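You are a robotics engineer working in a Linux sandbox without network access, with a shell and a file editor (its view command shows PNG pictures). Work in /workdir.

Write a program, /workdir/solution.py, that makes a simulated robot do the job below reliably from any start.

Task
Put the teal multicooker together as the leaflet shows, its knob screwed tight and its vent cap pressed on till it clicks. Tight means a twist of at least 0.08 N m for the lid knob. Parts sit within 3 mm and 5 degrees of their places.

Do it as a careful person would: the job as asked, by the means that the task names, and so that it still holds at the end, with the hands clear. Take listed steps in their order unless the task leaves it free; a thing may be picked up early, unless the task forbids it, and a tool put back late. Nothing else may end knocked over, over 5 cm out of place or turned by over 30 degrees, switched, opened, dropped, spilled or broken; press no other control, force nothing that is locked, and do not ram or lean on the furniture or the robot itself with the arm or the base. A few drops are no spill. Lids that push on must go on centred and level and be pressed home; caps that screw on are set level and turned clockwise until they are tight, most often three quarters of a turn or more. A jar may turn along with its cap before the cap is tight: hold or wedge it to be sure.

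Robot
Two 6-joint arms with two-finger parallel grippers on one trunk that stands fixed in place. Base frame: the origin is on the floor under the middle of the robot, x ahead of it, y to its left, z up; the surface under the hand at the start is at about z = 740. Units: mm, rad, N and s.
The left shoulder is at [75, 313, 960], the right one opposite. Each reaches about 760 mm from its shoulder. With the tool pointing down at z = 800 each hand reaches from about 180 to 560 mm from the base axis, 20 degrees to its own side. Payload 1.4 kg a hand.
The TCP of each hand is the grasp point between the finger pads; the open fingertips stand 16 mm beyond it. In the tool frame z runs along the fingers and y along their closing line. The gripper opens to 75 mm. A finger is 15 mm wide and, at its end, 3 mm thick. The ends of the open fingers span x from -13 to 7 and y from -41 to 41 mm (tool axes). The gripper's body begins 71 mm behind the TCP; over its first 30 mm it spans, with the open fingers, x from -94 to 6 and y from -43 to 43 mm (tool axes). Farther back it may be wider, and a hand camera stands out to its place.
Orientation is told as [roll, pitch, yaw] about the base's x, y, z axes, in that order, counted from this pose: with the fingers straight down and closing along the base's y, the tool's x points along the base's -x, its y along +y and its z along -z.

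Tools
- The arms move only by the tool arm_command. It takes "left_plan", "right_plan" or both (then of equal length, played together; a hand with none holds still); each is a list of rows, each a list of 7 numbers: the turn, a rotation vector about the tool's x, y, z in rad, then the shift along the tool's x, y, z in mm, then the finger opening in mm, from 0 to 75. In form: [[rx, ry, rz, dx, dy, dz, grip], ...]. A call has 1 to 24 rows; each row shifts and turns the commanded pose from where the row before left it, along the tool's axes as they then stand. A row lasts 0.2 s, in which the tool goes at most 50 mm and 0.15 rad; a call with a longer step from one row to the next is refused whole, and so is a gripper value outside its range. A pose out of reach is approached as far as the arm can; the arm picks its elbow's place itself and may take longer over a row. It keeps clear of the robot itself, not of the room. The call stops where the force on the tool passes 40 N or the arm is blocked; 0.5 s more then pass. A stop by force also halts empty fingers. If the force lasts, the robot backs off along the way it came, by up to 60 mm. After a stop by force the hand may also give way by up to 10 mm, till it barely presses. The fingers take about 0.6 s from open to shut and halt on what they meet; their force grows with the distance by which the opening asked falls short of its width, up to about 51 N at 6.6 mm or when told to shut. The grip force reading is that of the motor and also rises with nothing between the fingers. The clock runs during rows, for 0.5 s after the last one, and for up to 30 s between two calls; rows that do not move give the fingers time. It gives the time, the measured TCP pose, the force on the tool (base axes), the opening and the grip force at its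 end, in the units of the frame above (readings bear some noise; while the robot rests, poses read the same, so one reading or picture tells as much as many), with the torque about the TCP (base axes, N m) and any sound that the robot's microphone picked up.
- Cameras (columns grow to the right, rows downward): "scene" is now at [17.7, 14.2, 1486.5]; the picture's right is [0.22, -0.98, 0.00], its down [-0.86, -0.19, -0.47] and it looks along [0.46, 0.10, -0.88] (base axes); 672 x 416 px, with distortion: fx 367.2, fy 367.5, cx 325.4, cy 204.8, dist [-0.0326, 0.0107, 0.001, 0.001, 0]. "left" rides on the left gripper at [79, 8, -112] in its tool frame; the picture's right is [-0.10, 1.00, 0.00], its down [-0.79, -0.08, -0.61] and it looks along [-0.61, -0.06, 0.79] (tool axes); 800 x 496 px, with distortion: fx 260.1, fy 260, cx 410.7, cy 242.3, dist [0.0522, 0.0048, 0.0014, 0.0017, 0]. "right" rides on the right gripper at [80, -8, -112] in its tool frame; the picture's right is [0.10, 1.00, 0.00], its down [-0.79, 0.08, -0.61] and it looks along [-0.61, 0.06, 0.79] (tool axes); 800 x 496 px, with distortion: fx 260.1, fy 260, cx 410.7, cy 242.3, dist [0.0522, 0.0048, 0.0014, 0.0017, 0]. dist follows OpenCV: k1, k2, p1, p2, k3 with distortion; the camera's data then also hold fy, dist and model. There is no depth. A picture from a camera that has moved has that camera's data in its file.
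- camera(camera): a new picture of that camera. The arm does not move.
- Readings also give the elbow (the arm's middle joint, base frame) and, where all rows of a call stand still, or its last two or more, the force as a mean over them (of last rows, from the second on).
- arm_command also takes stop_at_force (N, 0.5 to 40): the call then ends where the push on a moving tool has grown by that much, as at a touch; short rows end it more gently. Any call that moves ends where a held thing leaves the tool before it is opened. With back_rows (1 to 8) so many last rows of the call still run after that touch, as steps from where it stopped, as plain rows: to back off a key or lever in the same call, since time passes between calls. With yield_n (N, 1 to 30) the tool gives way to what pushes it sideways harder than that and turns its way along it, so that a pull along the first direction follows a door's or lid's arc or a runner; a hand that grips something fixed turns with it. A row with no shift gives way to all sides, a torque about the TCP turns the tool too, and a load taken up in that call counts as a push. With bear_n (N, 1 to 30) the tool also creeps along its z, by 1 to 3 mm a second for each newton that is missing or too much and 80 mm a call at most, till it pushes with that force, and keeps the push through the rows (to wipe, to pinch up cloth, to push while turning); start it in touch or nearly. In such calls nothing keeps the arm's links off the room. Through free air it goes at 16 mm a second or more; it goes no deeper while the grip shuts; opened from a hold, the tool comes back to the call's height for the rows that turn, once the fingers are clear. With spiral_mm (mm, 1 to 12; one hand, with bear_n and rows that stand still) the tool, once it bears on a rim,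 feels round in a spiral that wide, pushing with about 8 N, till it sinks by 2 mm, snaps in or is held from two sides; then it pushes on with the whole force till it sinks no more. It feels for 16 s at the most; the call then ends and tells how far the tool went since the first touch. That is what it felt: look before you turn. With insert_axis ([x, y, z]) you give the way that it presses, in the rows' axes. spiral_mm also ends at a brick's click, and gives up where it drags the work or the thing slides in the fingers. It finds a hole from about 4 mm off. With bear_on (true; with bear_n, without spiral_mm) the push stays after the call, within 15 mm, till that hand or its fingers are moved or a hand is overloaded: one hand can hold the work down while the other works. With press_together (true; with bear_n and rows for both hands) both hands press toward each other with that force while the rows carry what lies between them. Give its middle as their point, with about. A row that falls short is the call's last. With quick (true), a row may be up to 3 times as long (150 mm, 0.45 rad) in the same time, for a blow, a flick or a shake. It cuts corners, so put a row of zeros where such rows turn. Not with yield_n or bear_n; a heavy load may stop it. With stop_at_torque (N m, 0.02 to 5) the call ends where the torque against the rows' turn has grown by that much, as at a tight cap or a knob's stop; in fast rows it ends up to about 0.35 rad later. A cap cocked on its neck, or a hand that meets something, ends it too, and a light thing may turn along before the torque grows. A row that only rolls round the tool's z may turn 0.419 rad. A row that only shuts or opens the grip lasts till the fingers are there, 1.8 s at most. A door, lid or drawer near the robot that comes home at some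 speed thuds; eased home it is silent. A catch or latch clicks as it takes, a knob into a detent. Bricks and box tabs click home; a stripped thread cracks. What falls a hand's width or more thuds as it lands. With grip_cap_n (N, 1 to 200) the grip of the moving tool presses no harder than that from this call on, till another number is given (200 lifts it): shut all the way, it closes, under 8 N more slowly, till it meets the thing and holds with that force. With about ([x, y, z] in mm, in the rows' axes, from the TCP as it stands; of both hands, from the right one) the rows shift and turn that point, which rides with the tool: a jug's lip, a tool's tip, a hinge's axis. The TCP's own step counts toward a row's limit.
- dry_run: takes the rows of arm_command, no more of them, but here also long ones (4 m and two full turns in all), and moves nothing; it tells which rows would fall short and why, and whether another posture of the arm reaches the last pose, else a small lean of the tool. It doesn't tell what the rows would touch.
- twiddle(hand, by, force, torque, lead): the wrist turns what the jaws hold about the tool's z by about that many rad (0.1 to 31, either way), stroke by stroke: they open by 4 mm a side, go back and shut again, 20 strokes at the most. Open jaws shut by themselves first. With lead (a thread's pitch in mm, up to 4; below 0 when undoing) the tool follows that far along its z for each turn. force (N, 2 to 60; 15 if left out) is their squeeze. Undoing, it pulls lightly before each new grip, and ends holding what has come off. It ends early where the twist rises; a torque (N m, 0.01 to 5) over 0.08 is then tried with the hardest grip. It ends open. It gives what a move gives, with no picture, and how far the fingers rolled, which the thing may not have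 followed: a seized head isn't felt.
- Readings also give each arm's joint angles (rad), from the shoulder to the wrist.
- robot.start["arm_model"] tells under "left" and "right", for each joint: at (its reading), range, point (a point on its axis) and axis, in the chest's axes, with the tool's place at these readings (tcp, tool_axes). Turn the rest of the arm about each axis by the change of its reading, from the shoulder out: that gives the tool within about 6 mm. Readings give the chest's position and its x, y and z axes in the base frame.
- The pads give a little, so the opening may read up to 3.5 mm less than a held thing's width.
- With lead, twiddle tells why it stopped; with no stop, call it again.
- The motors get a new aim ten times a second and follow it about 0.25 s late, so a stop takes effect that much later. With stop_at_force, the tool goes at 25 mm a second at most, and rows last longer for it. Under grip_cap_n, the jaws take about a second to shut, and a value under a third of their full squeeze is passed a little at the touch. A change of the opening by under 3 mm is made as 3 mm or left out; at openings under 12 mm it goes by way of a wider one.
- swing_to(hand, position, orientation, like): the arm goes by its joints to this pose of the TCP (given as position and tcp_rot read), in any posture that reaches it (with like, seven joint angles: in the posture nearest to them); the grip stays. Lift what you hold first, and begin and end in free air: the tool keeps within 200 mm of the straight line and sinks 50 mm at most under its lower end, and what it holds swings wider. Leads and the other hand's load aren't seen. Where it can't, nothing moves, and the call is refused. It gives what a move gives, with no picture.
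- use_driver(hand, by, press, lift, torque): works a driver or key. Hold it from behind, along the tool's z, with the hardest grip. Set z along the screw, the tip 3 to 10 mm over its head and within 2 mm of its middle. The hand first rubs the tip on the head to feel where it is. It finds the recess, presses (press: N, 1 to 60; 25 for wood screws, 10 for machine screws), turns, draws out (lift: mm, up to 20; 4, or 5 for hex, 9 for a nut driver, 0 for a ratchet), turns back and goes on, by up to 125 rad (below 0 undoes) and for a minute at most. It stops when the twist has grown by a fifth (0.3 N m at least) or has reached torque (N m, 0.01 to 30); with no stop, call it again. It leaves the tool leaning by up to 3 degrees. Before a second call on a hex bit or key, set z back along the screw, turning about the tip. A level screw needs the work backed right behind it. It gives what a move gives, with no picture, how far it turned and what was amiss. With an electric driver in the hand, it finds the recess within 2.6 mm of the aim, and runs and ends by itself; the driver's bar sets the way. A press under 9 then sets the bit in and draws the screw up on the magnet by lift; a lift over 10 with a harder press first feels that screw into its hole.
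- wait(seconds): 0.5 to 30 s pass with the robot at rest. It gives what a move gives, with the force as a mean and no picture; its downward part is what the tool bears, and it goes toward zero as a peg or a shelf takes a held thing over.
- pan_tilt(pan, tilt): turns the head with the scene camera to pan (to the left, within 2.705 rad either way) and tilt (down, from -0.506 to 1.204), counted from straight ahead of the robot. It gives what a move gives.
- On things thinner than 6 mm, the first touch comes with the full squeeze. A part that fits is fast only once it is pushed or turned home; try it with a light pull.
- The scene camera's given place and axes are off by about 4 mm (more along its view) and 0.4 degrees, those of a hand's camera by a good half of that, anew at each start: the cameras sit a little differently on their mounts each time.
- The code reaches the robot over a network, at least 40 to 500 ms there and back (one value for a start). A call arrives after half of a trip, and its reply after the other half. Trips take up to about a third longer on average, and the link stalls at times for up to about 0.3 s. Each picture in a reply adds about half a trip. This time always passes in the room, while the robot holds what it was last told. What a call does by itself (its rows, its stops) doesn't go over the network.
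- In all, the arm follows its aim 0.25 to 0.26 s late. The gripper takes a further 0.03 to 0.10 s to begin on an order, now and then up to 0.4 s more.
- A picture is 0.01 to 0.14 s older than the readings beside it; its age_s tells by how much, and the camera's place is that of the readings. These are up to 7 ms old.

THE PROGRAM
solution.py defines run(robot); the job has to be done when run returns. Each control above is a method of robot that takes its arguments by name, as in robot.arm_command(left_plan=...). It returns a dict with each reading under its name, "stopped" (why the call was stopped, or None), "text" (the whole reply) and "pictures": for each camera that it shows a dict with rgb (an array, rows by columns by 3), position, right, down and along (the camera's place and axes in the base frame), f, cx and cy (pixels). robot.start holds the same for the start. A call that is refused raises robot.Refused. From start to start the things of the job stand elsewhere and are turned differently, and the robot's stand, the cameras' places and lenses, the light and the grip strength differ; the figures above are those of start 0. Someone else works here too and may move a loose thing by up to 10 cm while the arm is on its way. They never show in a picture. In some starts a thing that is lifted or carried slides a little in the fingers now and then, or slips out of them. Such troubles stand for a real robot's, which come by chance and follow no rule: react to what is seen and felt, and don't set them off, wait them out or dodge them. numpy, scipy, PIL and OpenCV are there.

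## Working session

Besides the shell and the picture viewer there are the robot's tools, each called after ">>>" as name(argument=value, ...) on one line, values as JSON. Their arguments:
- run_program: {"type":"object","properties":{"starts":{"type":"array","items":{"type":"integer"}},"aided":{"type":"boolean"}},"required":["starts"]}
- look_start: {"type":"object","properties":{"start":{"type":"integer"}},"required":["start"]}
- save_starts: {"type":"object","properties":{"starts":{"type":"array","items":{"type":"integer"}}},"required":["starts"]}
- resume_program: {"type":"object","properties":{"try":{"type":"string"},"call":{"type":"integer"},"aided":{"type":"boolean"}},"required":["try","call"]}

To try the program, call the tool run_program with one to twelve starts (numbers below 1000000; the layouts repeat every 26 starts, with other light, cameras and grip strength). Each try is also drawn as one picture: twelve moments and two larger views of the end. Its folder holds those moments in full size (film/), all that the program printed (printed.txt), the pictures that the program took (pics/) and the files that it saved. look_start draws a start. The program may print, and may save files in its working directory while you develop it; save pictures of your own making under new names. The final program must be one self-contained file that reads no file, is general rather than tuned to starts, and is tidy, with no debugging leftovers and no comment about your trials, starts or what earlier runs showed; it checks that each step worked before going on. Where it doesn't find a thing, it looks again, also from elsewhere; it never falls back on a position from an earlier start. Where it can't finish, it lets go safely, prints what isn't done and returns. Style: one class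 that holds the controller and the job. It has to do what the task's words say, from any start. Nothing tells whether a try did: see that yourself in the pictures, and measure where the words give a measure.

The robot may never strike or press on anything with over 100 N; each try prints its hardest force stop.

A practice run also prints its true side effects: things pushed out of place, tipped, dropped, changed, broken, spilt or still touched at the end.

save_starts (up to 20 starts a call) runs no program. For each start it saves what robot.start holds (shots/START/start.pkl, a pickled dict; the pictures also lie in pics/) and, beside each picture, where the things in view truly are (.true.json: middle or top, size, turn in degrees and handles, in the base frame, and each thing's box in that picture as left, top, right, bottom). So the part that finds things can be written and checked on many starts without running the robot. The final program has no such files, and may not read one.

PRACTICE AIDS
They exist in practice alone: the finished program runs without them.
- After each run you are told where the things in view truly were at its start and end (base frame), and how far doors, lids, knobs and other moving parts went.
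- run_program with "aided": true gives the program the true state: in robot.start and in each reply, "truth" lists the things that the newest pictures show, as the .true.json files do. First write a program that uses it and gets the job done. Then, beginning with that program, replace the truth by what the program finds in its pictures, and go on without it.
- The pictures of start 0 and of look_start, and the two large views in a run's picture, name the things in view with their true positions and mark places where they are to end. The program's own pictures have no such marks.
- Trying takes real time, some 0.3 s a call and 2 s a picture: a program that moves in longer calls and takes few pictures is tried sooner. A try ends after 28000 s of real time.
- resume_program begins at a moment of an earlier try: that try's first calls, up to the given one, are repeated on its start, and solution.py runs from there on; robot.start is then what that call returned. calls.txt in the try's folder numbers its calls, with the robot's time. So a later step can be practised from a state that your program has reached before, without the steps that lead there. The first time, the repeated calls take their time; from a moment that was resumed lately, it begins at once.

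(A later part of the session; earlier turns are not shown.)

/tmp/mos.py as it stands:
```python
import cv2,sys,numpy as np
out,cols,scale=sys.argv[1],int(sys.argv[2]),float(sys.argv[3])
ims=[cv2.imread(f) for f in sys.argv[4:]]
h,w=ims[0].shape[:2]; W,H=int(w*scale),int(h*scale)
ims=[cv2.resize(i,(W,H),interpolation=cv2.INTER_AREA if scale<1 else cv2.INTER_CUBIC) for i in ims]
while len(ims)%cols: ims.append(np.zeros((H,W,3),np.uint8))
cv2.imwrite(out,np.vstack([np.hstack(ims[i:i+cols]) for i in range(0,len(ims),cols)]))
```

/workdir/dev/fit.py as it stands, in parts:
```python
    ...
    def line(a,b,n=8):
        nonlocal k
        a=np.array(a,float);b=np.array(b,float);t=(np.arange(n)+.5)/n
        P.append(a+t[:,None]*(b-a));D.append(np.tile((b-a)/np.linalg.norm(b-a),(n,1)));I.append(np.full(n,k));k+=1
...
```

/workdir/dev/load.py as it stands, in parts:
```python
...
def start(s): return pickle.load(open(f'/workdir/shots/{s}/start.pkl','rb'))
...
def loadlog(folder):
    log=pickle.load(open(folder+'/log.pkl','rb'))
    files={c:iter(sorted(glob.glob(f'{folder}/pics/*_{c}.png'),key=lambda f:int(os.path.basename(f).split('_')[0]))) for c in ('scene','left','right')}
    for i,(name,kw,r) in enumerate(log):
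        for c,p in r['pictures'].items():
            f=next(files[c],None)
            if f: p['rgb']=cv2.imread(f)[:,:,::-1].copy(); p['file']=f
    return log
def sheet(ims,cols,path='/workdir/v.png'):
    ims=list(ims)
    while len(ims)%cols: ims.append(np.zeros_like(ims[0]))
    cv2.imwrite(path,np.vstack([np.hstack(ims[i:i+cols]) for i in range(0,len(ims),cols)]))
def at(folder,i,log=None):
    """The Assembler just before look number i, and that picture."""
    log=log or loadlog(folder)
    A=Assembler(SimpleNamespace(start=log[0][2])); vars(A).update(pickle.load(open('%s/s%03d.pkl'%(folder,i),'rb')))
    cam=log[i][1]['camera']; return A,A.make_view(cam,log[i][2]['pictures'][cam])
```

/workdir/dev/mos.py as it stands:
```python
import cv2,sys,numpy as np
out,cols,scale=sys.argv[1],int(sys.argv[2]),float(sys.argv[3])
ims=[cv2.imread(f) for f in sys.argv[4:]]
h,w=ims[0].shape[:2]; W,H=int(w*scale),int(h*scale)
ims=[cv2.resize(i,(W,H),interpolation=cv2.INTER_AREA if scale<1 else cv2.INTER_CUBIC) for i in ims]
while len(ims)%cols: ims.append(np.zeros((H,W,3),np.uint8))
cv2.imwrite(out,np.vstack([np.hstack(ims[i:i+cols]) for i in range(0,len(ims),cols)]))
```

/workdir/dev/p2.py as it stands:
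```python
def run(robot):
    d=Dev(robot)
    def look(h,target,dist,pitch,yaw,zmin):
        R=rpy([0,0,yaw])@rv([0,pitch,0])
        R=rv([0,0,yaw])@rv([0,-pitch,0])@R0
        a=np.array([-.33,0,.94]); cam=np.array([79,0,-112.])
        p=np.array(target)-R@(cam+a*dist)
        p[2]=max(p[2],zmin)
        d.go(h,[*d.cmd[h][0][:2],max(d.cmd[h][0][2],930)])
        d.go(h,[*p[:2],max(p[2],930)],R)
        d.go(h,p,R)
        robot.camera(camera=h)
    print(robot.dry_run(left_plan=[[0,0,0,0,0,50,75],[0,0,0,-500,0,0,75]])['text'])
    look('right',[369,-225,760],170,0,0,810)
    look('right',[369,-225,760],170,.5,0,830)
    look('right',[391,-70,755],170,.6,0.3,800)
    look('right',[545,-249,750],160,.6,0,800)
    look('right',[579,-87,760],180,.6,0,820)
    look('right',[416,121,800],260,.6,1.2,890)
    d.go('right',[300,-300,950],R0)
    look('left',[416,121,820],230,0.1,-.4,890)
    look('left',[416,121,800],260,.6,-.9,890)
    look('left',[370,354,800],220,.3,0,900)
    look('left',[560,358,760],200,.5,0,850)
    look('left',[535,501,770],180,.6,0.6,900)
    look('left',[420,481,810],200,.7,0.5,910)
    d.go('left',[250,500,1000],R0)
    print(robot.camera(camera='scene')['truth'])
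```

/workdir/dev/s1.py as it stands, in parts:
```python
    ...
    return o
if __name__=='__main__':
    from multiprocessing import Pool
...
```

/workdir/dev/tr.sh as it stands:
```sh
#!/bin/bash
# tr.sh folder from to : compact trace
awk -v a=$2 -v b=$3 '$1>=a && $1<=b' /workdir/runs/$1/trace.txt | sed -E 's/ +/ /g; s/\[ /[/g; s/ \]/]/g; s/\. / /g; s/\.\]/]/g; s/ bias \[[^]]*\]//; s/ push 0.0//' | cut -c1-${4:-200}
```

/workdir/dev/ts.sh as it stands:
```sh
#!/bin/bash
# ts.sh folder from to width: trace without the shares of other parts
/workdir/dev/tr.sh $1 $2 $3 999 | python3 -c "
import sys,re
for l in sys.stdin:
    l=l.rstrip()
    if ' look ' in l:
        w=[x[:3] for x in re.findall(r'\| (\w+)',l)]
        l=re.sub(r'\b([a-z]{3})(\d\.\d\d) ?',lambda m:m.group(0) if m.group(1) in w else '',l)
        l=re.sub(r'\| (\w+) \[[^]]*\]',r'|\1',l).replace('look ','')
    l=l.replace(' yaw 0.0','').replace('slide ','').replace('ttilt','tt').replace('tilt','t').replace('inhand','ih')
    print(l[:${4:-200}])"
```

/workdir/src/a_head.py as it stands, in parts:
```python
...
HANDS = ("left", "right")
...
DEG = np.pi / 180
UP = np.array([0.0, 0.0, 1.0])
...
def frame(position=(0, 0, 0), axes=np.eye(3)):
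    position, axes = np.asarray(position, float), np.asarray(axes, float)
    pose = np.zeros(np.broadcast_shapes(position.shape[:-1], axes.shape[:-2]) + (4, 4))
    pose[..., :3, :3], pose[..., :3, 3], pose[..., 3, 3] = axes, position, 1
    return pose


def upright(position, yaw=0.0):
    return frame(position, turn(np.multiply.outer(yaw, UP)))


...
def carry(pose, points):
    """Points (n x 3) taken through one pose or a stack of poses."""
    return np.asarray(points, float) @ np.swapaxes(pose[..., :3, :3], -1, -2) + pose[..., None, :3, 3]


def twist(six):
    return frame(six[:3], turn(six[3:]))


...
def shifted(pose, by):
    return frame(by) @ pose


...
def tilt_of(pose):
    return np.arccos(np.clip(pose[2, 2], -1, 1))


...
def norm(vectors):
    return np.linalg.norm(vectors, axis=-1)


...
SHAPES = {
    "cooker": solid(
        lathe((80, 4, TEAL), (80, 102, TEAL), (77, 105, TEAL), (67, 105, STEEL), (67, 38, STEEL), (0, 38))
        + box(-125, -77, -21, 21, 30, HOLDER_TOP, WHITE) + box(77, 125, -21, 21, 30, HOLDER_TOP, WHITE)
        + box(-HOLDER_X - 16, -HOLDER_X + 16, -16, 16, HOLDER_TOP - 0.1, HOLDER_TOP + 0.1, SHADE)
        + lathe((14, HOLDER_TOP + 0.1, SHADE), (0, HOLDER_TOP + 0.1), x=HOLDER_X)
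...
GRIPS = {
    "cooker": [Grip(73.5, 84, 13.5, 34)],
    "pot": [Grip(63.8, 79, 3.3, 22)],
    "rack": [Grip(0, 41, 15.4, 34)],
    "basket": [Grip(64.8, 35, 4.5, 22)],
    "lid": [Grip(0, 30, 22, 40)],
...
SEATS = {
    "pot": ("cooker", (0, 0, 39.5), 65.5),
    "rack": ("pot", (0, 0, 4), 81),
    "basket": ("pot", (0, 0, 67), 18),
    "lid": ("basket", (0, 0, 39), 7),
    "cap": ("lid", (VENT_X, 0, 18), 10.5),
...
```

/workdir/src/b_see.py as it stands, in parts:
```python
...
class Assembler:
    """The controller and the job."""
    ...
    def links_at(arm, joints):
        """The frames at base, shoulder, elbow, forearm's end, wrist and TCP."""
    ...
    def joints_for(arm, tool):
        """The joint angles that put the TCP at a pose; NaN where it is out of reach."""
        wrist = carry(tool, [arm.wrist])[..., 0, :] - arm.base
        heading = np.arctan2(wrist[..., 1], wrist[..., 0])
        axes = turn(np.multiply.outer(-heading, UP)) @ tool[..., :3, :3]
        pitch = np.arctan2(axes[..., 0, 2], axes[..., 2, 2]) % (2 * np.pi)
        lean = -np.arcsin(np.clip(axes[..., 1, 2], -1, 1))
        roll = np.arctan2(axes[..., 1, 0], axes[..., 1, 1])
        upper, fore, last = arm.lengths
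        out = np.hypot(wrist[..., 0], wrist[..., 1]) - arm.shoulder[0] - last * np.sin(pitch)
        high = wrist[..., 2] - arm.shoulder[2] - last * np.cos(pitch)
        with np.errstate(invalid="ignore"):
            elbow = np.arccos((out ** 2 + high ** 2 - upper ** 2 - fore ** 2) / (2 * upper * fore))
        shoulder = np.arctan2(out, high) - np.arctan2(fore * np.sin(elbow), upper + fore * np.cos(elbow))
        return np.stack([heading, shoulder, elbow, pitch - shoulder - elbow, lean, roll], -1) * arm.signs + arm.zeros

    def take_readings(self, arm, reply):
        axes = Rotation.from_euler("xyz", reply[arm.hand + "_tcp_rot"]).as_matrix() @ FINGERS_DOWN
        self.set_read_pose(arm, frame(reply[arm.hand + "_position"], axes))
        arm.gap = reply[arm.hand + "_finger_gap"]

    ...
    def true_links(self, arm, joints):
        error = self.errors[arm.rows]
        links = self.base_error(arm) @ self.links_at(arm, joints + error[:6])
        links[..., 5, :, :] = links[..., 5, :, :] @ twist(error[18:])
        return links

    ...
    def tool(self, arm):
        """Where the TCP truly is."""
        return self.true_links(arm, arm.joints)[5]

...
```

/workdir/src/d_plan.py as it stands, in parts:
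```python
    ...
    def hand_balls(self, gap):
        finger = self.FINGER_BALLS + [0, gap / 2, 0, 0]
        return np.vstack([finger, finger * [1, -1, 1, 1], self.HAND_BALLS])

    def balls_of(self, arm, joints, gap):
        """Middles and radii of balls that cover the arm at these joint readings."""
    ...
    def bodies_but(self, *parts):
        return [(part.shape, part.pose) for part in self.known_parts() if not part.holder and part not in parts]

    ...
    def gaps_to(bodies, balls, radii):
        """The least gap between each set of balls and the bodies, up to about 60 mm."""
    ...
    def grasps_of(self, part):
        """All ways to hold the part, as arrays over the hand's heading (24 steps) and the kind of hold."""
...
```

```bash
cd /workdir; dev/ts.sh 015_start3 112 196 190
```

```text
112 left bas0.63 |basket ih [13.9 -65.3 39.5] [0.5 0.7 -0.2] ERR [3.6 7.6 -0.7] tt 1
112 INSERT basket
113 travel left [46 41.7 152.8 75.8 152.1 23]
114 left bas0.78 pot0.63 |basket off [5.6 -0.5 43.2] t 1.2 ih [13.3 -65.5 38.7] [1 0.2 -0.4] ERR [1.4 6.5 0.7] tt 1 |pot off [-0.9 -0.3 0.8] t 0.3 ERR [0.8 6.8 1] tt 0
115 l miss [-0.2 0.5 4] push 0.7 off [-0.2 0.5 30] t 0.4
116 l miss [-1 0.4 0.9] push 0.7 off [-1 0.4 26.9] t 0.1
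117 left bas0.79 pot0.65 |basket off [-4.9 5.2 26.2] t 0.2 ih [13.3 -65.5 38.4] [1.1 0.1 -0.4] ERR [1.3 7.9 1] tt 0 |pot off [1.9 -3.1 2.2] t 2.6 ERR [4.8 2.8 2.3] tt 0
118 l miss [-0.3 -0.1 -0.1] push 0.7 off [-0.3 -0.1 23.1] t 0.3
119 l miss [0.9 0.6 1.5] push 0.7 off [0.9 0.6 22.5] t 0.1
120 l miss [-0.2 -1.2 1.6] push 0.7 off [-0.2 -1.2 22.1] t 0.2
121 l miss [-0.1 -0.9 0.3] push 0.7 off [-0.1 -0.9 20.8] t 0.1
122 l miss [-1.1 -0.8 -1.6] push 0.7 off [-1.1 -0.8 18.9] t 0.2
123 l miss [-1 0.3 -1.2] push 0.7 off [-1 0.3 19.3] t 0.2
124 l miss [-0.4 -0.3 -0.9] push 0.7 off [-0.4 -0.3 19.6] t 0.1
125 l miss [3.1 -2.5 5.6] push 0.7 off [3.1 -2.5 16.6] t 0.8
126 l miss [3.9 -0.6 4.4] push -2.0 off [3.9 -0.6 15.4] t 0.9
127 left bas0.80 pot0.57 |basket off [6 1.8 12.6] t 1.3 ih [13.3 -65.7 37.9] [1.4 0.2 -0.6] ERR [1.5 8.4 0.9] tt 1 |pot off [-4.6 -7.8 5.9] t 6.3 ERR [0.7 -0.8 6] tt 0
128 l miss [6.4 -5 14.8] off [8.7 -1.6 12.5] t 2.2
128 LETGO
129 l miss [0.4 0.3 0.6] off [9.1 -1.3 13.1] t 2.3
130 fingers 18 17.3
132 left bas0.36 |basket off [9.7 -1.5 13] t 2.4 ERR [7.8 2.3 7.3] tt 18
132 TAKE lid right cost 3.7 heading 0 kind 0 t 32 spot None yaw 0 t 61
134 travel right [33.2 34.4 209.2 20.1 138.8 27.7]
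135 right lid0.81 |lid ERR [1.2 4.1 -0] tt 0 dyaw -176
136 TAKE lid right cost 13.7 heading 270 kind 0 t 8 spot [490 -175] yaw 45 t 64
137 travel right [33.1 62.5 157 92.3 168.6 -116.9]
138 right lid0.95 |lid ERR [1.2 4.2 -0] tt 0 dyaw -0
139 r miss [1.1 -0.7 2.6]
140 r miss [-0.1 0.9 0.6]
141 right lid0.93 |lid ERR [1.2 4.3 -0] tt 0 dyaw -0
142 r miss [-0.3 -0.2 0.7]
143 right lid0.86 |lid ERR [1.1 4.2 -0] tt 0 dyaw -0
144 fingers 0 20.7
145 right lid0.82 |lid ih [3.1 0.1 38.2] [-0.1 0.2 -0.1] ERR [0.7 4.3 -0.1] tt 0 dyaw -0
146 r miss [-4.2 -1.6 -7.5] push 1.0
147 r miss [0.2 0.1 -1.8] push 1.0
148 right lid0.85 |lid ih [3.2 0.1 38.2] [-0.1 0.1 -0.1] ERR [1 3.9 -0.2] tt 0 dyaw -0
148 STAND lid
150 travel right [24.1 86.3 130.7 92.6 143.8 100.8]
151 right lid0.78 |lid ih [3.2 0.2 38.2] [-0.2 -0.2 0.1] ERR [1.2 2.5 -0.1] tt 1 dyaw -1
152 r miss [0.6 0.6 2.9] push 1.0
153 r miss [-0.3 0.5 -0.2] push 1.0
154 r miss [-0.9 0 -0.1] push 1.0
155 r miss [1.3 1 1.9] push 1.0
156 r miss [1.4 0.7 4.6] push 1.0
157 r miss [1.4 1 5.5] push 1.0
157 LETGO
158 r miss [0.1 0 0.5]
159 fingers 33.7 34.0
161 right lid0.87 |lid ERR [0.7 2.8 0] tt 0 dyaw -1
161 TAKE lid right cost 3.5 heading 345 kind 0 t 32 spot None yaw 0 t 67
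162 travel right [24.2 50.1 185.4 28.1 170.1 -24.2]
163 right lid0.91 |lid ERR [0.7 3.1 0.1] tt 0 dyaw -1
164 r miss [3.9 -0.9 5.7]
165 r miss [1.2 -0.4 2.2]
166 right lid0.89 |lid ERR [0.5 3.3 0.1] tt 0 dyaw -1
167 r miss [0.8 0.1 0.8]
168 right lid0.76 |lid ERR [0.4 3.4 0.1] tt 0 dyaw -1
169 fingers 0 21.1
170 right lid0.75 |lid ih [15.8 0.1 34.5] [-0.4 -0.2 -0.7] ERR [0.4 4.2 0.2] tt 0 dyaw -1
171 r miss [-6.1 -0.4 -9.3] push 1.0
172 r miss [-1.5 -0.4 -2.5] push 1.0
173 right lid0.74 |lid ih [15.7 0.2 34.6] [-0.4 -0.3 -0.7] ERR [0.5 3 0.5] tt 1 dyaw -0
173 INSERT lid
174 travel right [73.1 67.2 101.2 94.2 143.8 18.2]
175 right lid0.75 bas0.31 |lid off [-1 -1.1 32] t 0.7 yaw 0.5 ih [15.6 0.2 34.6] [-0.4 -0.4 -0.7] ERR [1.4 5.8 0.9] tt 1 dyaw -1 |basket off [9.7 -1.6 13] t 2.4 ERR [7.7 2 6.9] tt 18
176 r miss [0.1 0.1 4.2] push 1.0 off [0.1 0.1 19.2] t 0.3 yaw 0.3
177 r miss [1.1 1.5 1.3] push 1.0 off [1.1 1.5 16.3] t 0.6 yaw -0.0
178 right lid0.73 bas0.11 |lid off [1.2 0.7 16.4] t 0.5 yaw -0.2 ih [15.6 0.2 34.6] [-0.4 -0.4 -0.6] ERR [1.7 5.6 0.3] tt 0 dyaw -0 |basket off [9.7 -1.6 13] t 2.4 ERR [7.7 1 6.9] tt 15
179 r miss [0.3 0.3 0.8] push 1.0 off [0.3 0.3 14.3] t 0.2 yaw -0.0
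180 r miss [1.1 1.6 2.6] push 1.0 off [1.1 1.6 13] t 0.5 yaw 0.1
181 r miss [-0.4 0.5 -0.7] push 1.0 off [-0.4 0.5 9.3] t 0.2 yaw -0.1
182 r miss [1.3 -0.2 0.2] push 1.0 off [1.3 -0.2 9.7] t 0.2 yaw -0.3
183 r miss [0.9 0.1 0.1] push 1.0 off [0.9 0.1 9.6] t 0.3 yaw -0.2
184 r miss [0 -0.1 -0.1] push 1.0 off [0 -0.1 9.4] t 0.0 yaw -0.2
185 r miss [-2.5 -1 0.4] push 1.0 off [-2.5 -1 0.4] t 0.4 yaw 0.1
186 right lid0.72 bas0.21 |lid off [-2.5 -1.2 0.3] t 0.4 ih [15.6 0.2 34.6] [-0.4 -0.4 -0.7] ERR [2.2 5.8 0.2] tt 1 dyaw 0 |basket off [9.7 -1.6 13] t 2.4 ERR [12.6 -3 17.9] tt 0
187 r miss [-3 -1.8 -3.7] off [-2.9 -1.8 -9.7] t 1.0 yaw 0.1
187 LETGO
188 r miss [-1.3 1.2 0.5] off [-4.2 -0.7 -9.2] t 1.0 yaw 0.2
189 fingers 34.1 34.0
191 right lid0.70 |lid off [-5.6 -0.9 -11.8] t 2.1 yaw -0.4 ERR [0.4 4.7 1.1] tt 7 dyaw -0
191 TAKE cap right cost 5.8 heading 345 kind 0 t 40 spot None yaw 15 t 74
192 travel right [-5.4 72.6 168.1 8.1 142.2 15.7]
193 right cap0.98 |cap ERR [0.4 2.9 -0.1] tt 0
194 r miss [1.3 2.4 0.5]
195 r miss [0.5 -0.2 -0.1]
196 right cap0.98 |cap ERR [0.3 2.7 -0.1] tt 0
```

```bash
cd /workdir; dev/ts.sh 015_start5 428 446 260; python3 - <<'E'
import pickle,numpy as np
log=pickle.load(open('/workdir/runs/015_start5/log.pkl','rb'))
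for i in (432,433,434,435):
    n,kw,r=log[i]; print(i,n,len(kw.get('right_plan',[])),r.get('right_position'),r.get('right_joint angles'),r.get('right_wrist_force'),r.get('stopped'))
print(log[433][2]['text'][:1500])
print(log[0][2]['arm_model']['right']['range'])
E
```

```text
428 right cup0.82 |cup ih [27.4 -0.2 41.4] [0.8 0.1 -0.1] ERR [2.7 2.9 0.2] tt 0 dyaw -1
429 r miss [-2.6 -6.1 -14.7]
430 r miss [-0.3 0 -2]
431 right cup0.87 |cup ih [27.2 -0.3 41.6] [1.2 -0 -0] ERR [3.7 4.4 1.7] tt 0 dyaw -1
431 INSERT cup
434 travel right [61.5 -17.3 256 10.5 188.3 -34.7]
435 right coo0.23 cup0.84 |cup ih [27.2 -0.1 41.4] [1.1 0.3 0.3] ERR [1.2 4.5 -5.6] tt 17 dyaw -0 |cooker ERR [1.8 3 2.3] tt 0 dyaw -0
436 r miss [53.2 56.9 87]
437 r miss [55.7 57.8 86.1]
438 r miss [58.9 59.3 85.4]
439 TEXT stopped in row 16 (right hand): the force on the tool passed its limit at 40 N (the readings are from after the stop); the commanded pose is now the measured one ['stopped in row 16 (right hand): the force on the tool passed its limit at 40 N (the rea
439 r miss [67.2 74.8 100.4] STOPPED
440 TEXT stopped in row 13 (right hand): the arm was blocked; the commanded pose is now the measured one ['stopped in row 13 (right hand): the arm was blocked; the commanded pose is now the measured one']
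440 r miss [66.6 68.4 103.5] STOPPED
441 TEXT stopped in row 12 (right hand): the arm was blocked; the commanded pose is now the measured one ['stopped in row 12 (right hand): the arm was blocked; the commanded pose is now the measured one']
441 r miss [66.3 69.7 106.4] STOPPED
442 right coo0.79 cup0.20 |cup ih [27.2 -0.1 41.5] [1.1 0.3 0.3] ERR [7.6 13.2 0.3] tt 6 dyaw 0 |cooker ERR [1.7 2.9 2.4] tt 0 dyaw -0
444 r miss [-7.6 -10.8 -12.3] off [-7.6 -10.8 121.5] t 4.1 yaw -1.0
445 r miss [-2.6 -4.7 -3.9] off [-2.6 -4.7 127] t 2.2 yaw -0.5
446 r miss [-0.4 -1.3 -0.8] off [-0.4 -1.3 127.1] t 0.5 yaw -0.2
432 arm_command 24 [401.8, 179.5, 1179.1] [0.995, 0.328, 0.0, 1.347, -0.005, 1.801, 0.309] [2.1, 2.3, 3.1] None
433 arm_command 24 [310.7, -58.6, 1183.8] [0.695, -0.639, 0.0, 2.229, -0.017, 1.365, -0.204] [-1.8, -2.4, -3.0] None
434 arm_command 22 [316.6, -66.7, 946.0] [0.606, -0.283, 0.0, 2.475, 0.019, 1.213, -0.319] [-8.1, -13.1, 27.1] None
435 camera 0 None None None None
time: 699.9
left_position: [342.1, 304.6, 1269.5]
left_tcp_rot: [0.038, -1.148, -0.009]
left_wrist_force: [0.9, 0.0, -0.1]
left_torque: [-0.01, -0.03, 0.01]
left_finger_gap: 17.6
left_grasp_force: 0.1
left_joint angles: [0.003, -0.356, 0.0, 1.246, 1.103, 1.602, -0.003]
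left_elbow: [-12.1, 300.0, 1208.1]
right_position: [310.7, -58.6, 1183.8]
right_tcp_rot: [-1.56, -1.367, 2.461]
right_wrist_force: [-1.8, -2.4, -3.0]
right_torque: [0.07, -0.05, 0.02]
right_finger_gap: 29.1
right_grasp_force: 58.5
right_joint angles: [0.695, -0.639, 0.0, 2.229, -0.017, 1.365, -0.204]
right_elbow: [-45.9, -388.0, 1172.0]
right joints allow a turn about the tool's z of: [2.269, -1.745]
chest position: [-0.0, -0.1, 959.9]
chest axes: [[1.0, 0.0, 0.0], [0.0, 1.0, 0.0], [0.0, 0.0, 1.0]]
head pan, tilt: [0.051, 1.0]
[[-2.58309, 3.01942], [-1.53589, 2.05949], [0.0, 0.0], [0.03491, 3.05433], [-1.53589, 1.53589], [0.03491, 3.10669], [-2.05949, 2.05949]]
```

```bash
cd /workdir; cat > dev/t16.py <<'E'
exec(open('/workdir/dev/load.py').read())
np.set_printoptions(precision=2)
f='/workdir/runs/015_start5'; log=loadlog(f)
A,v=at(f,431,log); arm=A.arms['right']
print({n:(p.pose[:3,3].round(),p.holder is not None) for n,p in A.parts.items() if p.pose is not None})
pose=A.links_at(arm,arm.aim)[5]
k=0
for i in (432,433,434):
    for row in log[i][1]['right_plan']:
        pose=pose@twist(np.r_[row[3:6],row[:3]]); q=A.joints_for(arm,pose); k+=1
        if k%4==0:
            b,r=A.balls_of(arm,q,46); tool=A.true_links(arm,q)[5]
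            print(k,q,tool[:3,3].round(),'hand gap %.0f'%A.gaps_to(A.bodies_but(),b,r),'cup gap %.0f'%A.gaps_to(A.bodies_but(),carry(tool@arm.held.pose,arm.held.shape.corners),0.0),'tilt %.0f'%(tilt_of(tool@arm.held.pose)/DEG))
E
python3 dev/t16.py; python3 dev/mos.py v.png 2 0.5 runs/015_start5/o431.jpg runs/015_start5/o435.jpg
```

```text
{'cooker': (array([336.,  -0., 740.]), False), 'pot': (array([335.,   2., 781.]), False), 'rack': (array([334.,   2., 784.]), False), 'basket': (array([337.,  -0., 847.]), False), 'lid': (array([338.,  -2., 886.]), False), 'knob': (array([338.,  -2., 921.]), False), 'cup': (array([27., -0., 41.]), True), 'paddle': (array([503., 373., 740.]), False)}
4 [1.02 0.92 1.14 0.35 1.28 0.37] [401. 202. 851.] hand gap 36 cup gap 60 tilt 5
8 [1.02 0.85 1.17 0.3  1.29 0.36] [407. 209. 892.] hand gap 43 cup gap 60 tilt 10
12 [1.01 0.75 1.2  0.24 1.3  0.35] [413. 214. 944.] hand gap 56 cup gap 60 tilt 17
16 [1.01 0.63 1.24 0.17 1.31 0.34] [ 416.  214. 1009.] hand gap 60 cup gap 60 tilt 25
20 [1.   0.49 1.29 0.09 1.32 0.32] [ 413.  205. 1090.] hand gap 60 cup gap 60 tilt 35
24 [ 0.99  0.32  1.35 -0.02  1.34  0.3 ] [ 403.  183. 1183.] hand gap 60 cup gap 60 tilt 47
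28 [ 0.98  0.13  1.42 -0.13  1.35  0.28] [ 380.  142. 1282.] hand gap 60 cup gap 60 tilt 60
32 [ 0.96 -0.07  1.49 -0.25  1.37  0.26] [ 342.   82. 1376.] hand gap 60 cup gap 60 tilt 74
36 [ 0.89 -0.38  1.68 -0.25  1.47  0.14] [ 295.  -10. 1415.] hand gap 60 cup gap 60 tilt 80
40 [ 0.76 -0.82  2.   -0.11  1.67 -0.1 ] [ 239. -103. 1367.] hand gap 60 cup gap 60 tilt 78
44 [ 0.72 -0.76  2.13 -0.06  1.73 -0.17] [ 277.  -76. 1279.] hand gap 60 cup gap 60 tilt 65
48 [ 0.7  -0.63  2.23 -0.02  1.76 -0.21] [ 312.  -52. 1184.] hand gap 60 cup gap 60 tilt 50
52 [ 0.68 -0.51  2.31  0.02  1.79 -0.24] [ 326.  -46. 1097.] hand gap 60 cup gap 60 tilt 37
56 [ 0.66 -0.41  2.38  0.05  1.82 -0.27] [ 326.  -51. 1024.] hand gap 60 cup gap 31 tilt 26
60 [ 0.64 -0.33  2.44  0.07  1.84 -0.3 ] [318. -62. 966.] hand gap 31 cup gap 16 tilt 17
64 [ 0.63 -0.26  2.49  0.09  1.86 -0.32] [305. -74. 923.] hand gap 12 cup gap 4 tilt 9
68 [ 0.62 -0.2   2.53  0.11  1.87 -0.33] [291. -86. 889.] hand gap 15 cup gap 3 tilt 3
```

```bash
cd /workdir; cat > dev/t17.py <<'E'
exec(open('/workdir/dev/load.py').read())
A=Assembler(SimpleNamespace(start=start(0)))
places={'cooker':upright((0,0,0))}
for name,(under,place,_) in SEATS.items(): places[name]=places[under]@frame(place)
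stack=[(SHAPES[n],places[n]) for n in ('cooker','basket','lid','knob','cap')]
print('tilts',(A.TILTS/DEG).round().astype(int))
for name in ('cup','paddle','cap'):
    g=A.grasps_of(A.parts[name]); st=stack if name!='cap' else stack[:3]
    for kind,grip in enumerate(GRIPS[name]):
        for h in (0,90,180) if name!='cap' else range(0,181,30):
            if h not in grip.headings: continue
            b=A.hand_balls(grip.width+8); o=[]
            for k in range(len(A.TILTS)):
                T=places[name]@g.tools[h//15,kind*len(A.TILTS)+k]
                o.append(min(A.gaps_to(st,carry(shifted(T,up*UP),b[:,:3])[None],b[:,3])[0] for up in (0,20,45)))
            print(name,kind,h,np.array(o).round().astype(int))
E
python3 dev/t17.py
```

```text
tilts [-24 -16  -8   0   8  16  24  32  40  46  51  60]
cup 0 0 [-32 -30 -17 -16 -11 -11  -8   1   8   7   7   7]
cup 0 90 [-5 -6 -7 -8 -8 -8 -9 -8 -6 -7 -7 -5]
cup 0 180 [  8   9   3 -18 -21 -15 -20 -21 -18 -25 -35 -35]
paddle 0 90 [22 22 22 22 22 22 22 21 21 21 20 19]
paddle 1 0 [ 30  30  30  31  27  12   3   1  -4 -14 -17 -19]
paddle 1 180 [-17 -11 -12   4  17  22  26  29  30  30  30  31]
cap 0 0 [7 8 8 8 7 7 6 6 6 6 6 6]
cap 0 30 [ 6  7  7  7  7  6  6  5  5  5  2 -4]
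cap 0 60 [5 6 7 7 6 6 5 5 5 4 4 4]
cap 0 90 [5 6 6 7 6 6 5 5 4 4 4 4]
cap 0 120 [5 6 6 7 7 6 5 5 5 5 4 5]
cap 0 150 [-4 -2  3  7  7  7  6  6  5  5  5  5]
cap 0 180 [6 7 7 8 8 8 7 7 6 6 6 6]
```

```bash
cd /workdir; ls runs/015_start5 | grep -v "^[os][0-9]" ; cat runs/015_start5/printed.txt | tail; grep AFTER runs/015_start5/trace.txt | sed -E 's/ +/ /g' | cut -c1-170; grep TURNED runs/015_start5/trace.txt | sed -E 's/ +/ /g' | cut -c1-150; python3 - <<'E'
import pickle
log=pickle.load(open('/workdir/runs/015_start5/log.pkl','rb'))
for t in log[418][2].get('truth',[]):
    if t['name'] in('lid knob','vent cap','steel lid'): print(t)
E
```

```text
calls.txt
film
film.png
log.pkl
pics
printed.txt
solution.py
trace.txt
the cooker isn't where it was
solution.py:1158: RuntimeWarning: invalid value encountered in scalar multiply
  cost = lengths.sum() / 100 + self.strain(arm, path[1:3]).sum() * bool(attempt) / 4
238 AFTER off [ 0.6 -0.5 2.6] tilt 0.1 yaw 0.0 off [-0.6 -0.2 -0.9] tilt 0.2 yaw 0.5 true [924.0, 954.0] [886.0, 932.0] 23.0 61.0
254 AFTER off [ 0.3 -0. 3. ] tilt 0.3 yaw 0.0 off [-0.2 -0.3 -0.8] tilt 0.2 yaw -0.2 true [924.0, 954.0] [886.0, 932.0] -67.0 60.0
267 AFTER off [0.1 0. 3. ] tilt 0.2 yaw 0.0 off [ 0.3 -0.5 -0.7] tilt 0.2 yaw -0.8 true [923.0, 953.0] [886.0, 932.0] -156.0 59.0
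282 AFTER off [1. 0.3 2. ] tilt 0.5 yaw 0.0 off [ 1. -0.9 -0.5] tilt 0.2 yaw -1.5 true [923.0, 953.0] [886.0, 932.0] 115.0 59.0
295 AFTER off [0.2 0.1 2.5] tilt 0.2 yaw 0.0 off [ 1.3 -0.5 -0.8] tilt 0.1 yaw -2.1 true [923.0, 953.0] [886.0, 932.0] 25.0 58.0
308 AFTER off [0.5 0. 1.9] tilt 0.2 yaw 0.0 off [ 1.1 -1. -0.7] tilt 0.1 yaw -2.4 true [923.0, 953.0] [886.0, 932.0] -64.0 58.0
321 AFTER off [0.6 0.1 1.6] tilt 0.2 yaw 0.0 off [ 1.5 -1.1 -0.5] tilt 0.1 yaw -2.5 true [922.0, 952.0] [886.0, 932.0] -153.0 58.0
336 AFTER off [ 0.1 -0. 1.7] tilt 0.3 yaw 0.0 off [ 1.6 -1.4 -0.3] tilt 0.1 yaw -2.9 true [922.0, 952.0] [886.0, 932.0] 118.0 57.0
349 AFTER off [0.3 0. 1.2] tilt 0.7 yaw 0.0 off [ 1.7 -1.1 -0.4] tilt 0.1 yaw -3.1 true [922.0, 952.0] [886.0, 932.0] 29.0 57.0
364 AFTER off [-0.2 -0.1 1.5] tilt 0.8 yaw 0.0 off [ 0.9 -1.6 -0.3] tilt 0.1 yaw -3.1 true [922.0, 952.0] [886.0, 932.0] -60.0 57.0
378 AFTER off [-0.3 -0.1 1.4] tilt 0.7 yaw 0.0 off [ 0.6 -1.8 -0.2] tilt 0.1 yaw -3.5 true [921.0, 951.0] [886.0, 932.0] -150.0 57.0
392 AFTER off [0. 0.2 0.8] tilt 0.3 yaw 0.0 off [ 0.8 -2. -0.2] tilt 0.1 yaw -3.4 true [921.0, 951.0] [886.0, 932.0] 121.0 57.0
406 AFTER off [0.2 0.1 0.5] tilt 0.6 yaw 0.0 off [ 0.9 -2. -0.1] tilt 0.2 yaw -3.5 true [921.0, 951.0] [886.0, 932.0] 32.0 57.0
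419 AFTER off [-0.1 -0.1 0.6] tilt 0.5 yaw 0.0 off [ 1.1 -1.7 -0. ] tilt 0.1 yaw -3.6 true [921.0, 951.0] [886.0, 932.0] -57.0 57.0
233 TURNED 10 lag [ 2.1 3.2 -6.8 2.5 1.2 13.6] [-0.01, -0.06, 0.04] off [ 0.4 -1.3 2.5] tilt 0.3 yaw 0.0
249 TURNED 10 lag [ 1.9 1.2 -4.9 8.6 -4.6 7.9] [-0.08, 0.15, 0.02] off [0.9 0.6 2.4] tilt 0.3 yaw 0.0
262 TURNED 10 lag [ 0.9 4.4 -9.4 11. -2.7 12.9] [-0.31, 0.17, 0.11] off [ 0.7 -0.2 2.5] tilt 0.2 yaw 0.0
277 TURNED 10 lag [ 4.7 5.9 -10.4 15.1 -4.8 12.1] [-0.31, 0.07, 0.03] off [ 2. -0.1 2.4] tilt 0.5 yaw 0.0
290 TURNED 10 lag [ 1.5 -2.5 1. 3.2 -1.8 10.3] [0.05, -0.02, 0.04] off [1.2 0.1 2.1] tilt 0.0 yaw 0.0
303 TURNED 10 lag [ 3.5 2.5 -6.7 9.7 -6.2 12. ] [-0.18, -0.1, 0.06] off [ 0.8 -0.1 1.7] tilt 0.3 yaw 0.0
316 TURNED 10 lag [ 1.7 -0.3 -2.8 7.3 -3.4 13.1] [-0.26, -0.01, 0.04] off [1.2 0.4 1.4] tilt 0.1 yaw 0.0
331 TURNED 10 lag [ 3.7 2.6 -6.6 8.7 -6.3 12.3] [-0.19, -0.04, 0.03] off [ 0.8 -0.2 1.3] tilt 0.3 yaw 0.0
344 TURNED 10 lag [ 3.5 -1.5 -0.8 2.9 -5.3 12.8] [-0.25, -0.07, 0.05] off [ 1. -0.7 1.1] tilt 0.2 yaw 0.0
359 TURNED 10 lag [ 0.1 1. -7.1 3.3 -6.3 13. ] [-0.07, -0.07, 0.02] off [-1.2 -1. 0.2] tilt 0.3 yaw 0.0
373 TURNED 10 lag [ 2.1 1.2 -3.2 0.8 -4.5 4.6] [0.01, -0.2, 0.09] off [-0.4 -0.8 1.1] tilt 0.2 yaw 0.0
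387 TURNED 10 lag [-0.6 3.6 -8.8 10.5 -0.7 8.9] [-0.3, 0.05, 0.1] off [0.3 0.1 0.4] tilt 0.2 yaw 0.0
401 TURNED 10 lag [ 2.4 1.8 -3.9 4.6 -3.6 11.8] [-0.26, 0.07, 0.08] off [ 0.6 -0.2 0.3] tilt 0.1 yaw 0.0
414 TURNED 10 lag [ -0.6 3.6 -10.3 9.3 -2.3 9. ] [-0.22, -0.05, 0.06] off [-0.3 -0.4 -0.4] tilt 0.1 yaw 0.0
{'name': 'steel lid', 'centre': [336.0, -6.0, 909.0], 'size': [138.0, 138.0, 46.0], 'yaw': 57.0, 'tilt': 0, 'foot_top_z': [886.0, 932.0]}
{'name': 'vent cap', 'centre': [360.0, 30.0, 913.0], 'size': [20.0, 20.0, 18.0], 'yaw': -58.0, 'tilt': 0, 'foot_top_z': [904.0, 922.0]}
{'name': 'lid knob', 'centre': [336.0, -6.0, 936.0], 'size': [34.0, 34.0, 30.0], 'yaw': -57.0, 'tilt': 0, 'foot_top_z': [921.0, 951.0]}
```

```bash
cd /workdir; cat > dev/t18.py <<'E'
exec(open('/workdir/dev/load.py').read())
import matplotlib; matplotlib.use('Agg'); import matplotlib.pyplot as plt
def series(f):
    log=pickle.load(open(f+'/log.pkl','rb')); A=Assembler(SimpleNamespace(start=log[0][2])); out=[]
    cmd={h:A.arms[h].read for h in HANDS}
    for i,(n,kw,r) in enumerate(log):
        if n!='arm_command': continue
        h='left' if 'left_plan' in kw else 'right'; arm=A.arms[h]; q0=arm.joints; qs=[A.joints_for(arm,cmd[h])]
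        for row in kw[h+'_plan']:
            cmd[h]=cmd[h]@twist(np.r_[row[3:6],row[:3]]); qs.append(A.joints_for(arm,cmd[h]))
        for a in A.arms.values(): A.take_readings(a,r)
        if r['stopped'] or 'out of reach' in r['text']: cmd[h]=arm.read; continue
        out.append((i,h,q0,arm.joints,np.array(qs),kw[h+'_plan'][0][6]))
    return out
if __name__=='__main__':
    fig,ax=plt.subplots(4,6,figsize=(18,10))
    for k,f in enumerate(('015_start3','015_start5')):
        S=series('/workdir/runs/'+f)
        for m,h in enumerate(HANDS):
            D=[(q1-q0,qs[-1]-q1) for i,hh,q0,q1,qs,g in S if hh==h and (i<205 if k==0 else i<176) and np.abs(qs[-1]-qs[0]).max()>1e-4]
            D=np.array(D)*1000
            for j in range(6):
                ax[2*k+m,j].plot(np.arcsinh(D[:,0,j]/2),D[:,1,j],'.'); ax[2*k+m,j].grid(); ax[2*k+m,j].set_ylim(-25,25); ax[2*k+m,j].set_title(f'{f[4:]} {h} j{j+1}',fontsize=9)
    plt.tight_layout(); plt.savefig('/workdir/v.png',dpi=70)
E
python3 dev/t18.py
```

```text
Traceback (most recent call last):
  File "/workdir/dev/t18.py", line 2, in <module>
    import matplotlib; matplotlib.use('Agg'); import matplotlib.pyplot as plt
    ^^^^^^^^^^^^^^^^^
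ModuleNotFoundError: No module named 'matplotlib'
```

View /workdir/v.png

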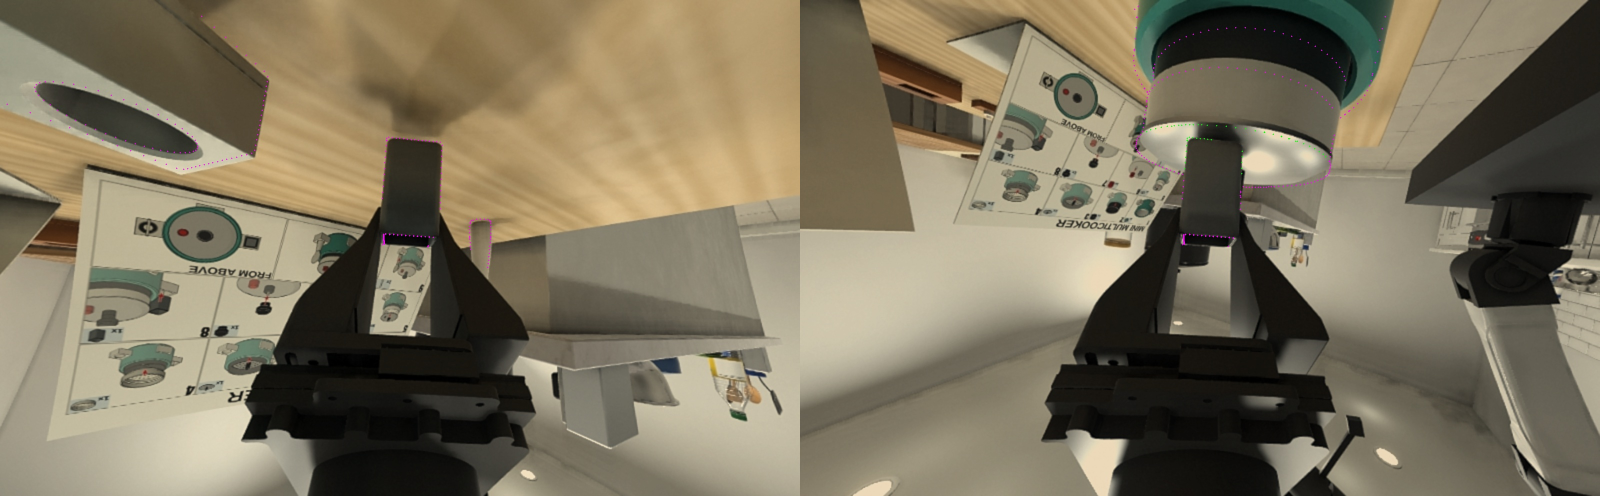

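```bash
cd /workdir; cat >> dev/load.py <<'E'
def scatter(x,y,xl,yl,title,size=(300,220),col=None):
    W,H=size; im=np.full((H,W,3),255,np.uint8)
    P=lambda a,b:(int((a-xl[0])/(xl[1]-xl[0])*W),int(H-(b-yl[0])/(yl[1]-yl[0])*H))
    for g in range(int(yl[0])//5*5,int(yl[1])+1,5): cv2.line(im,P(xl[0],g),P(xl[1],g),(220,220,220) if g else (120,120,120))
    cv2.line(im,P(0,yl[0]),P(0,yl[1]),(120,120,120))
    for k,(a,b) in enumerate(zip(x,y)): cv2.circle(im,P(a,b),2,(200,60,0) if col is None else col[k],-1)
    cv2.putText(im,title,(3,14),0,0.45,(0,0,0)); cv2.rectangle(im,(0,0),(W-1,H-1),(0,0,0)); return im
E
python3 - <<'E'
s=open('/workdir/dev/t18.py').read()
s=s.replace("import matplotlib; matplotlib.use('Agg'); import matplotlib.pyplot as plt\n","")
s=s[:s.index("if __name__")]+'''if __name__=='__main__':
    ims=[]
    for k,f in enumerate(('015_start3','015_start5')):
        S=series('/workdir/runs/'+f)
        for m,h in enumerate(HANDS):
            D=[(q1-q0,qs[-1]-q1) for i,hh,q0,q1,qs,g in S if hh==h and (i<205 if k==0 else i<176) and np.abs(qs[-1]-qs[0]).max()>1e-4]
            D=np.array(D)*1000
            for j in range(6): ims.append(scatter(np.arcsinh(D[:,0,j]/2),D[:,1,j],(-7,7),(-25,25),f'{f[4:]} {h} j{j+1}',(260,220)))
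    sheet(ims,6)
'''
open('/workdir/dev/t18.py','w').write(s)
E
python3 dev/t18.py
```

```text
(no output)
```

View /workdir/v.png

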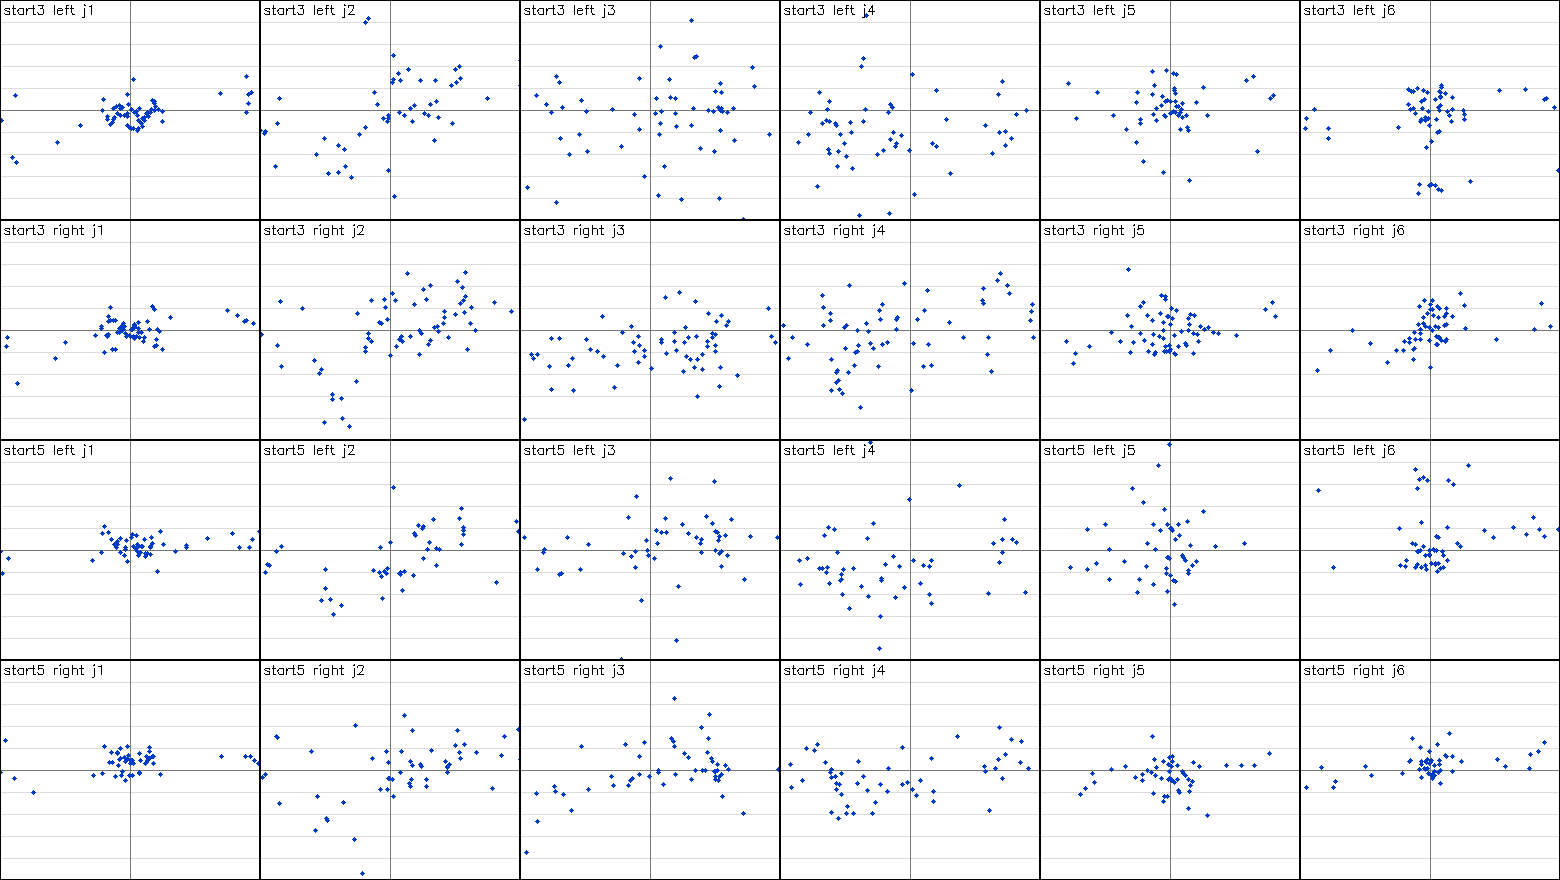

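```bash
cd /workdir; cat > dev/moves.py <<'E'
import pickle,sys,numpy as np
for f in sys.argv[1:]:
    log=pickle.load(open(f'/workdir/runs/{f}/log.pkl','rb')); last={}
    for i,(n,kw,r) in enumerate(log):
        T=r.get('truth') or []
        for t in T if isinstance(T,list) else []:
            c=np.array(t['centre'])
            if t['name'] in last and np.linalg.norm(c-last[t['name']][1])>4 and abs(c[2]-last[t['name']][1][2])<2 and c[2]<812: print(f,t['name'],last[t['name']][0],'->',i,last[t['name']][1],c,last[t['name']][2],t['yaw'])
            last[t['name']]=(i,c,t['yaw'])
E
python3 dev/moves.py 011_start6 012_start6 013_start3 014_start3 015_start3 015_start5 2>&1 | head -30; dev/ts.sh 015_start5 0 12 200;  dev/ts.sh 015_start3 0 12 200
```

```text
Traceback (most recent call last):
  File "/workdir/dev/moves.py", line 9, in <module>
    last[t['name']]=(i,c,t['yaw'])
                         ~^^^^^^^
KeyError: 'yaw'
 4 scene
 4 TAKE cooker right cost 17.3 heading 195 kind 0 t 16 spot [330 0] yaw 225 t 21
 5 travel right [51.6 63.8 131.3 92.9 146.2 35.2]
 6 right coo0.49 |cooker ERR [2.5 2.7 2.5] tt 0 dyaw -0
 9 scene 
 9 TAKE cooker left cost 17.3 heading 210 kind 1 t 16 spot [330 0] yaw 60 t 42
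 10 travel left [61 57.6 140.7 101 136.3 99.8]
 11 left coo0.62 |cooker ERR [0.7 3.1 2.5] tt 0 dyaw -1
 12 l miss [0.5 -0.2 2]
 4 scene
 4 TAKE cooker left cost 17.6 heading 285 kind 0 t 16 spot [445 60] yaw 60 t 16
 5 travel left [58.1 77.9 107 110.5 180.9 -83.1]
 6 left coo0.48 |cooker ERR [1.5 3.9 2.5] tt 0 dyaw -0
 9 scene 
 9 TAKE cooker left cost 17.3 heading 285 kind 0 t 16 spot [445 60] yaw 45 t 31
 10 travel left [60.5 76.4 109.8 105.8 182.1 -75.8]
 11 left coo0.68 |cooker ERR [0.5 7.1 2.5] tt 0 dyaw -0
 12 l miss [-0.9 0.2 0.6]
```

```bash
cd /workdir; sed -i "s/t\['yaw'\]/t.get('yaw')/g" dev/moves.py; python3 dev/moves.py 011_start6 012_start6 013_start3 014_start3 015_start3 015_start5 2>&1 | head -30; python3 dev/mos.py v.png 2 0.55 runs/015_start5/o006.jpg runs/015_start5/o011.jpg runs/015_start3/o006.jpg runs/015_start3/o011.jpg
```

```text
(no output)
```

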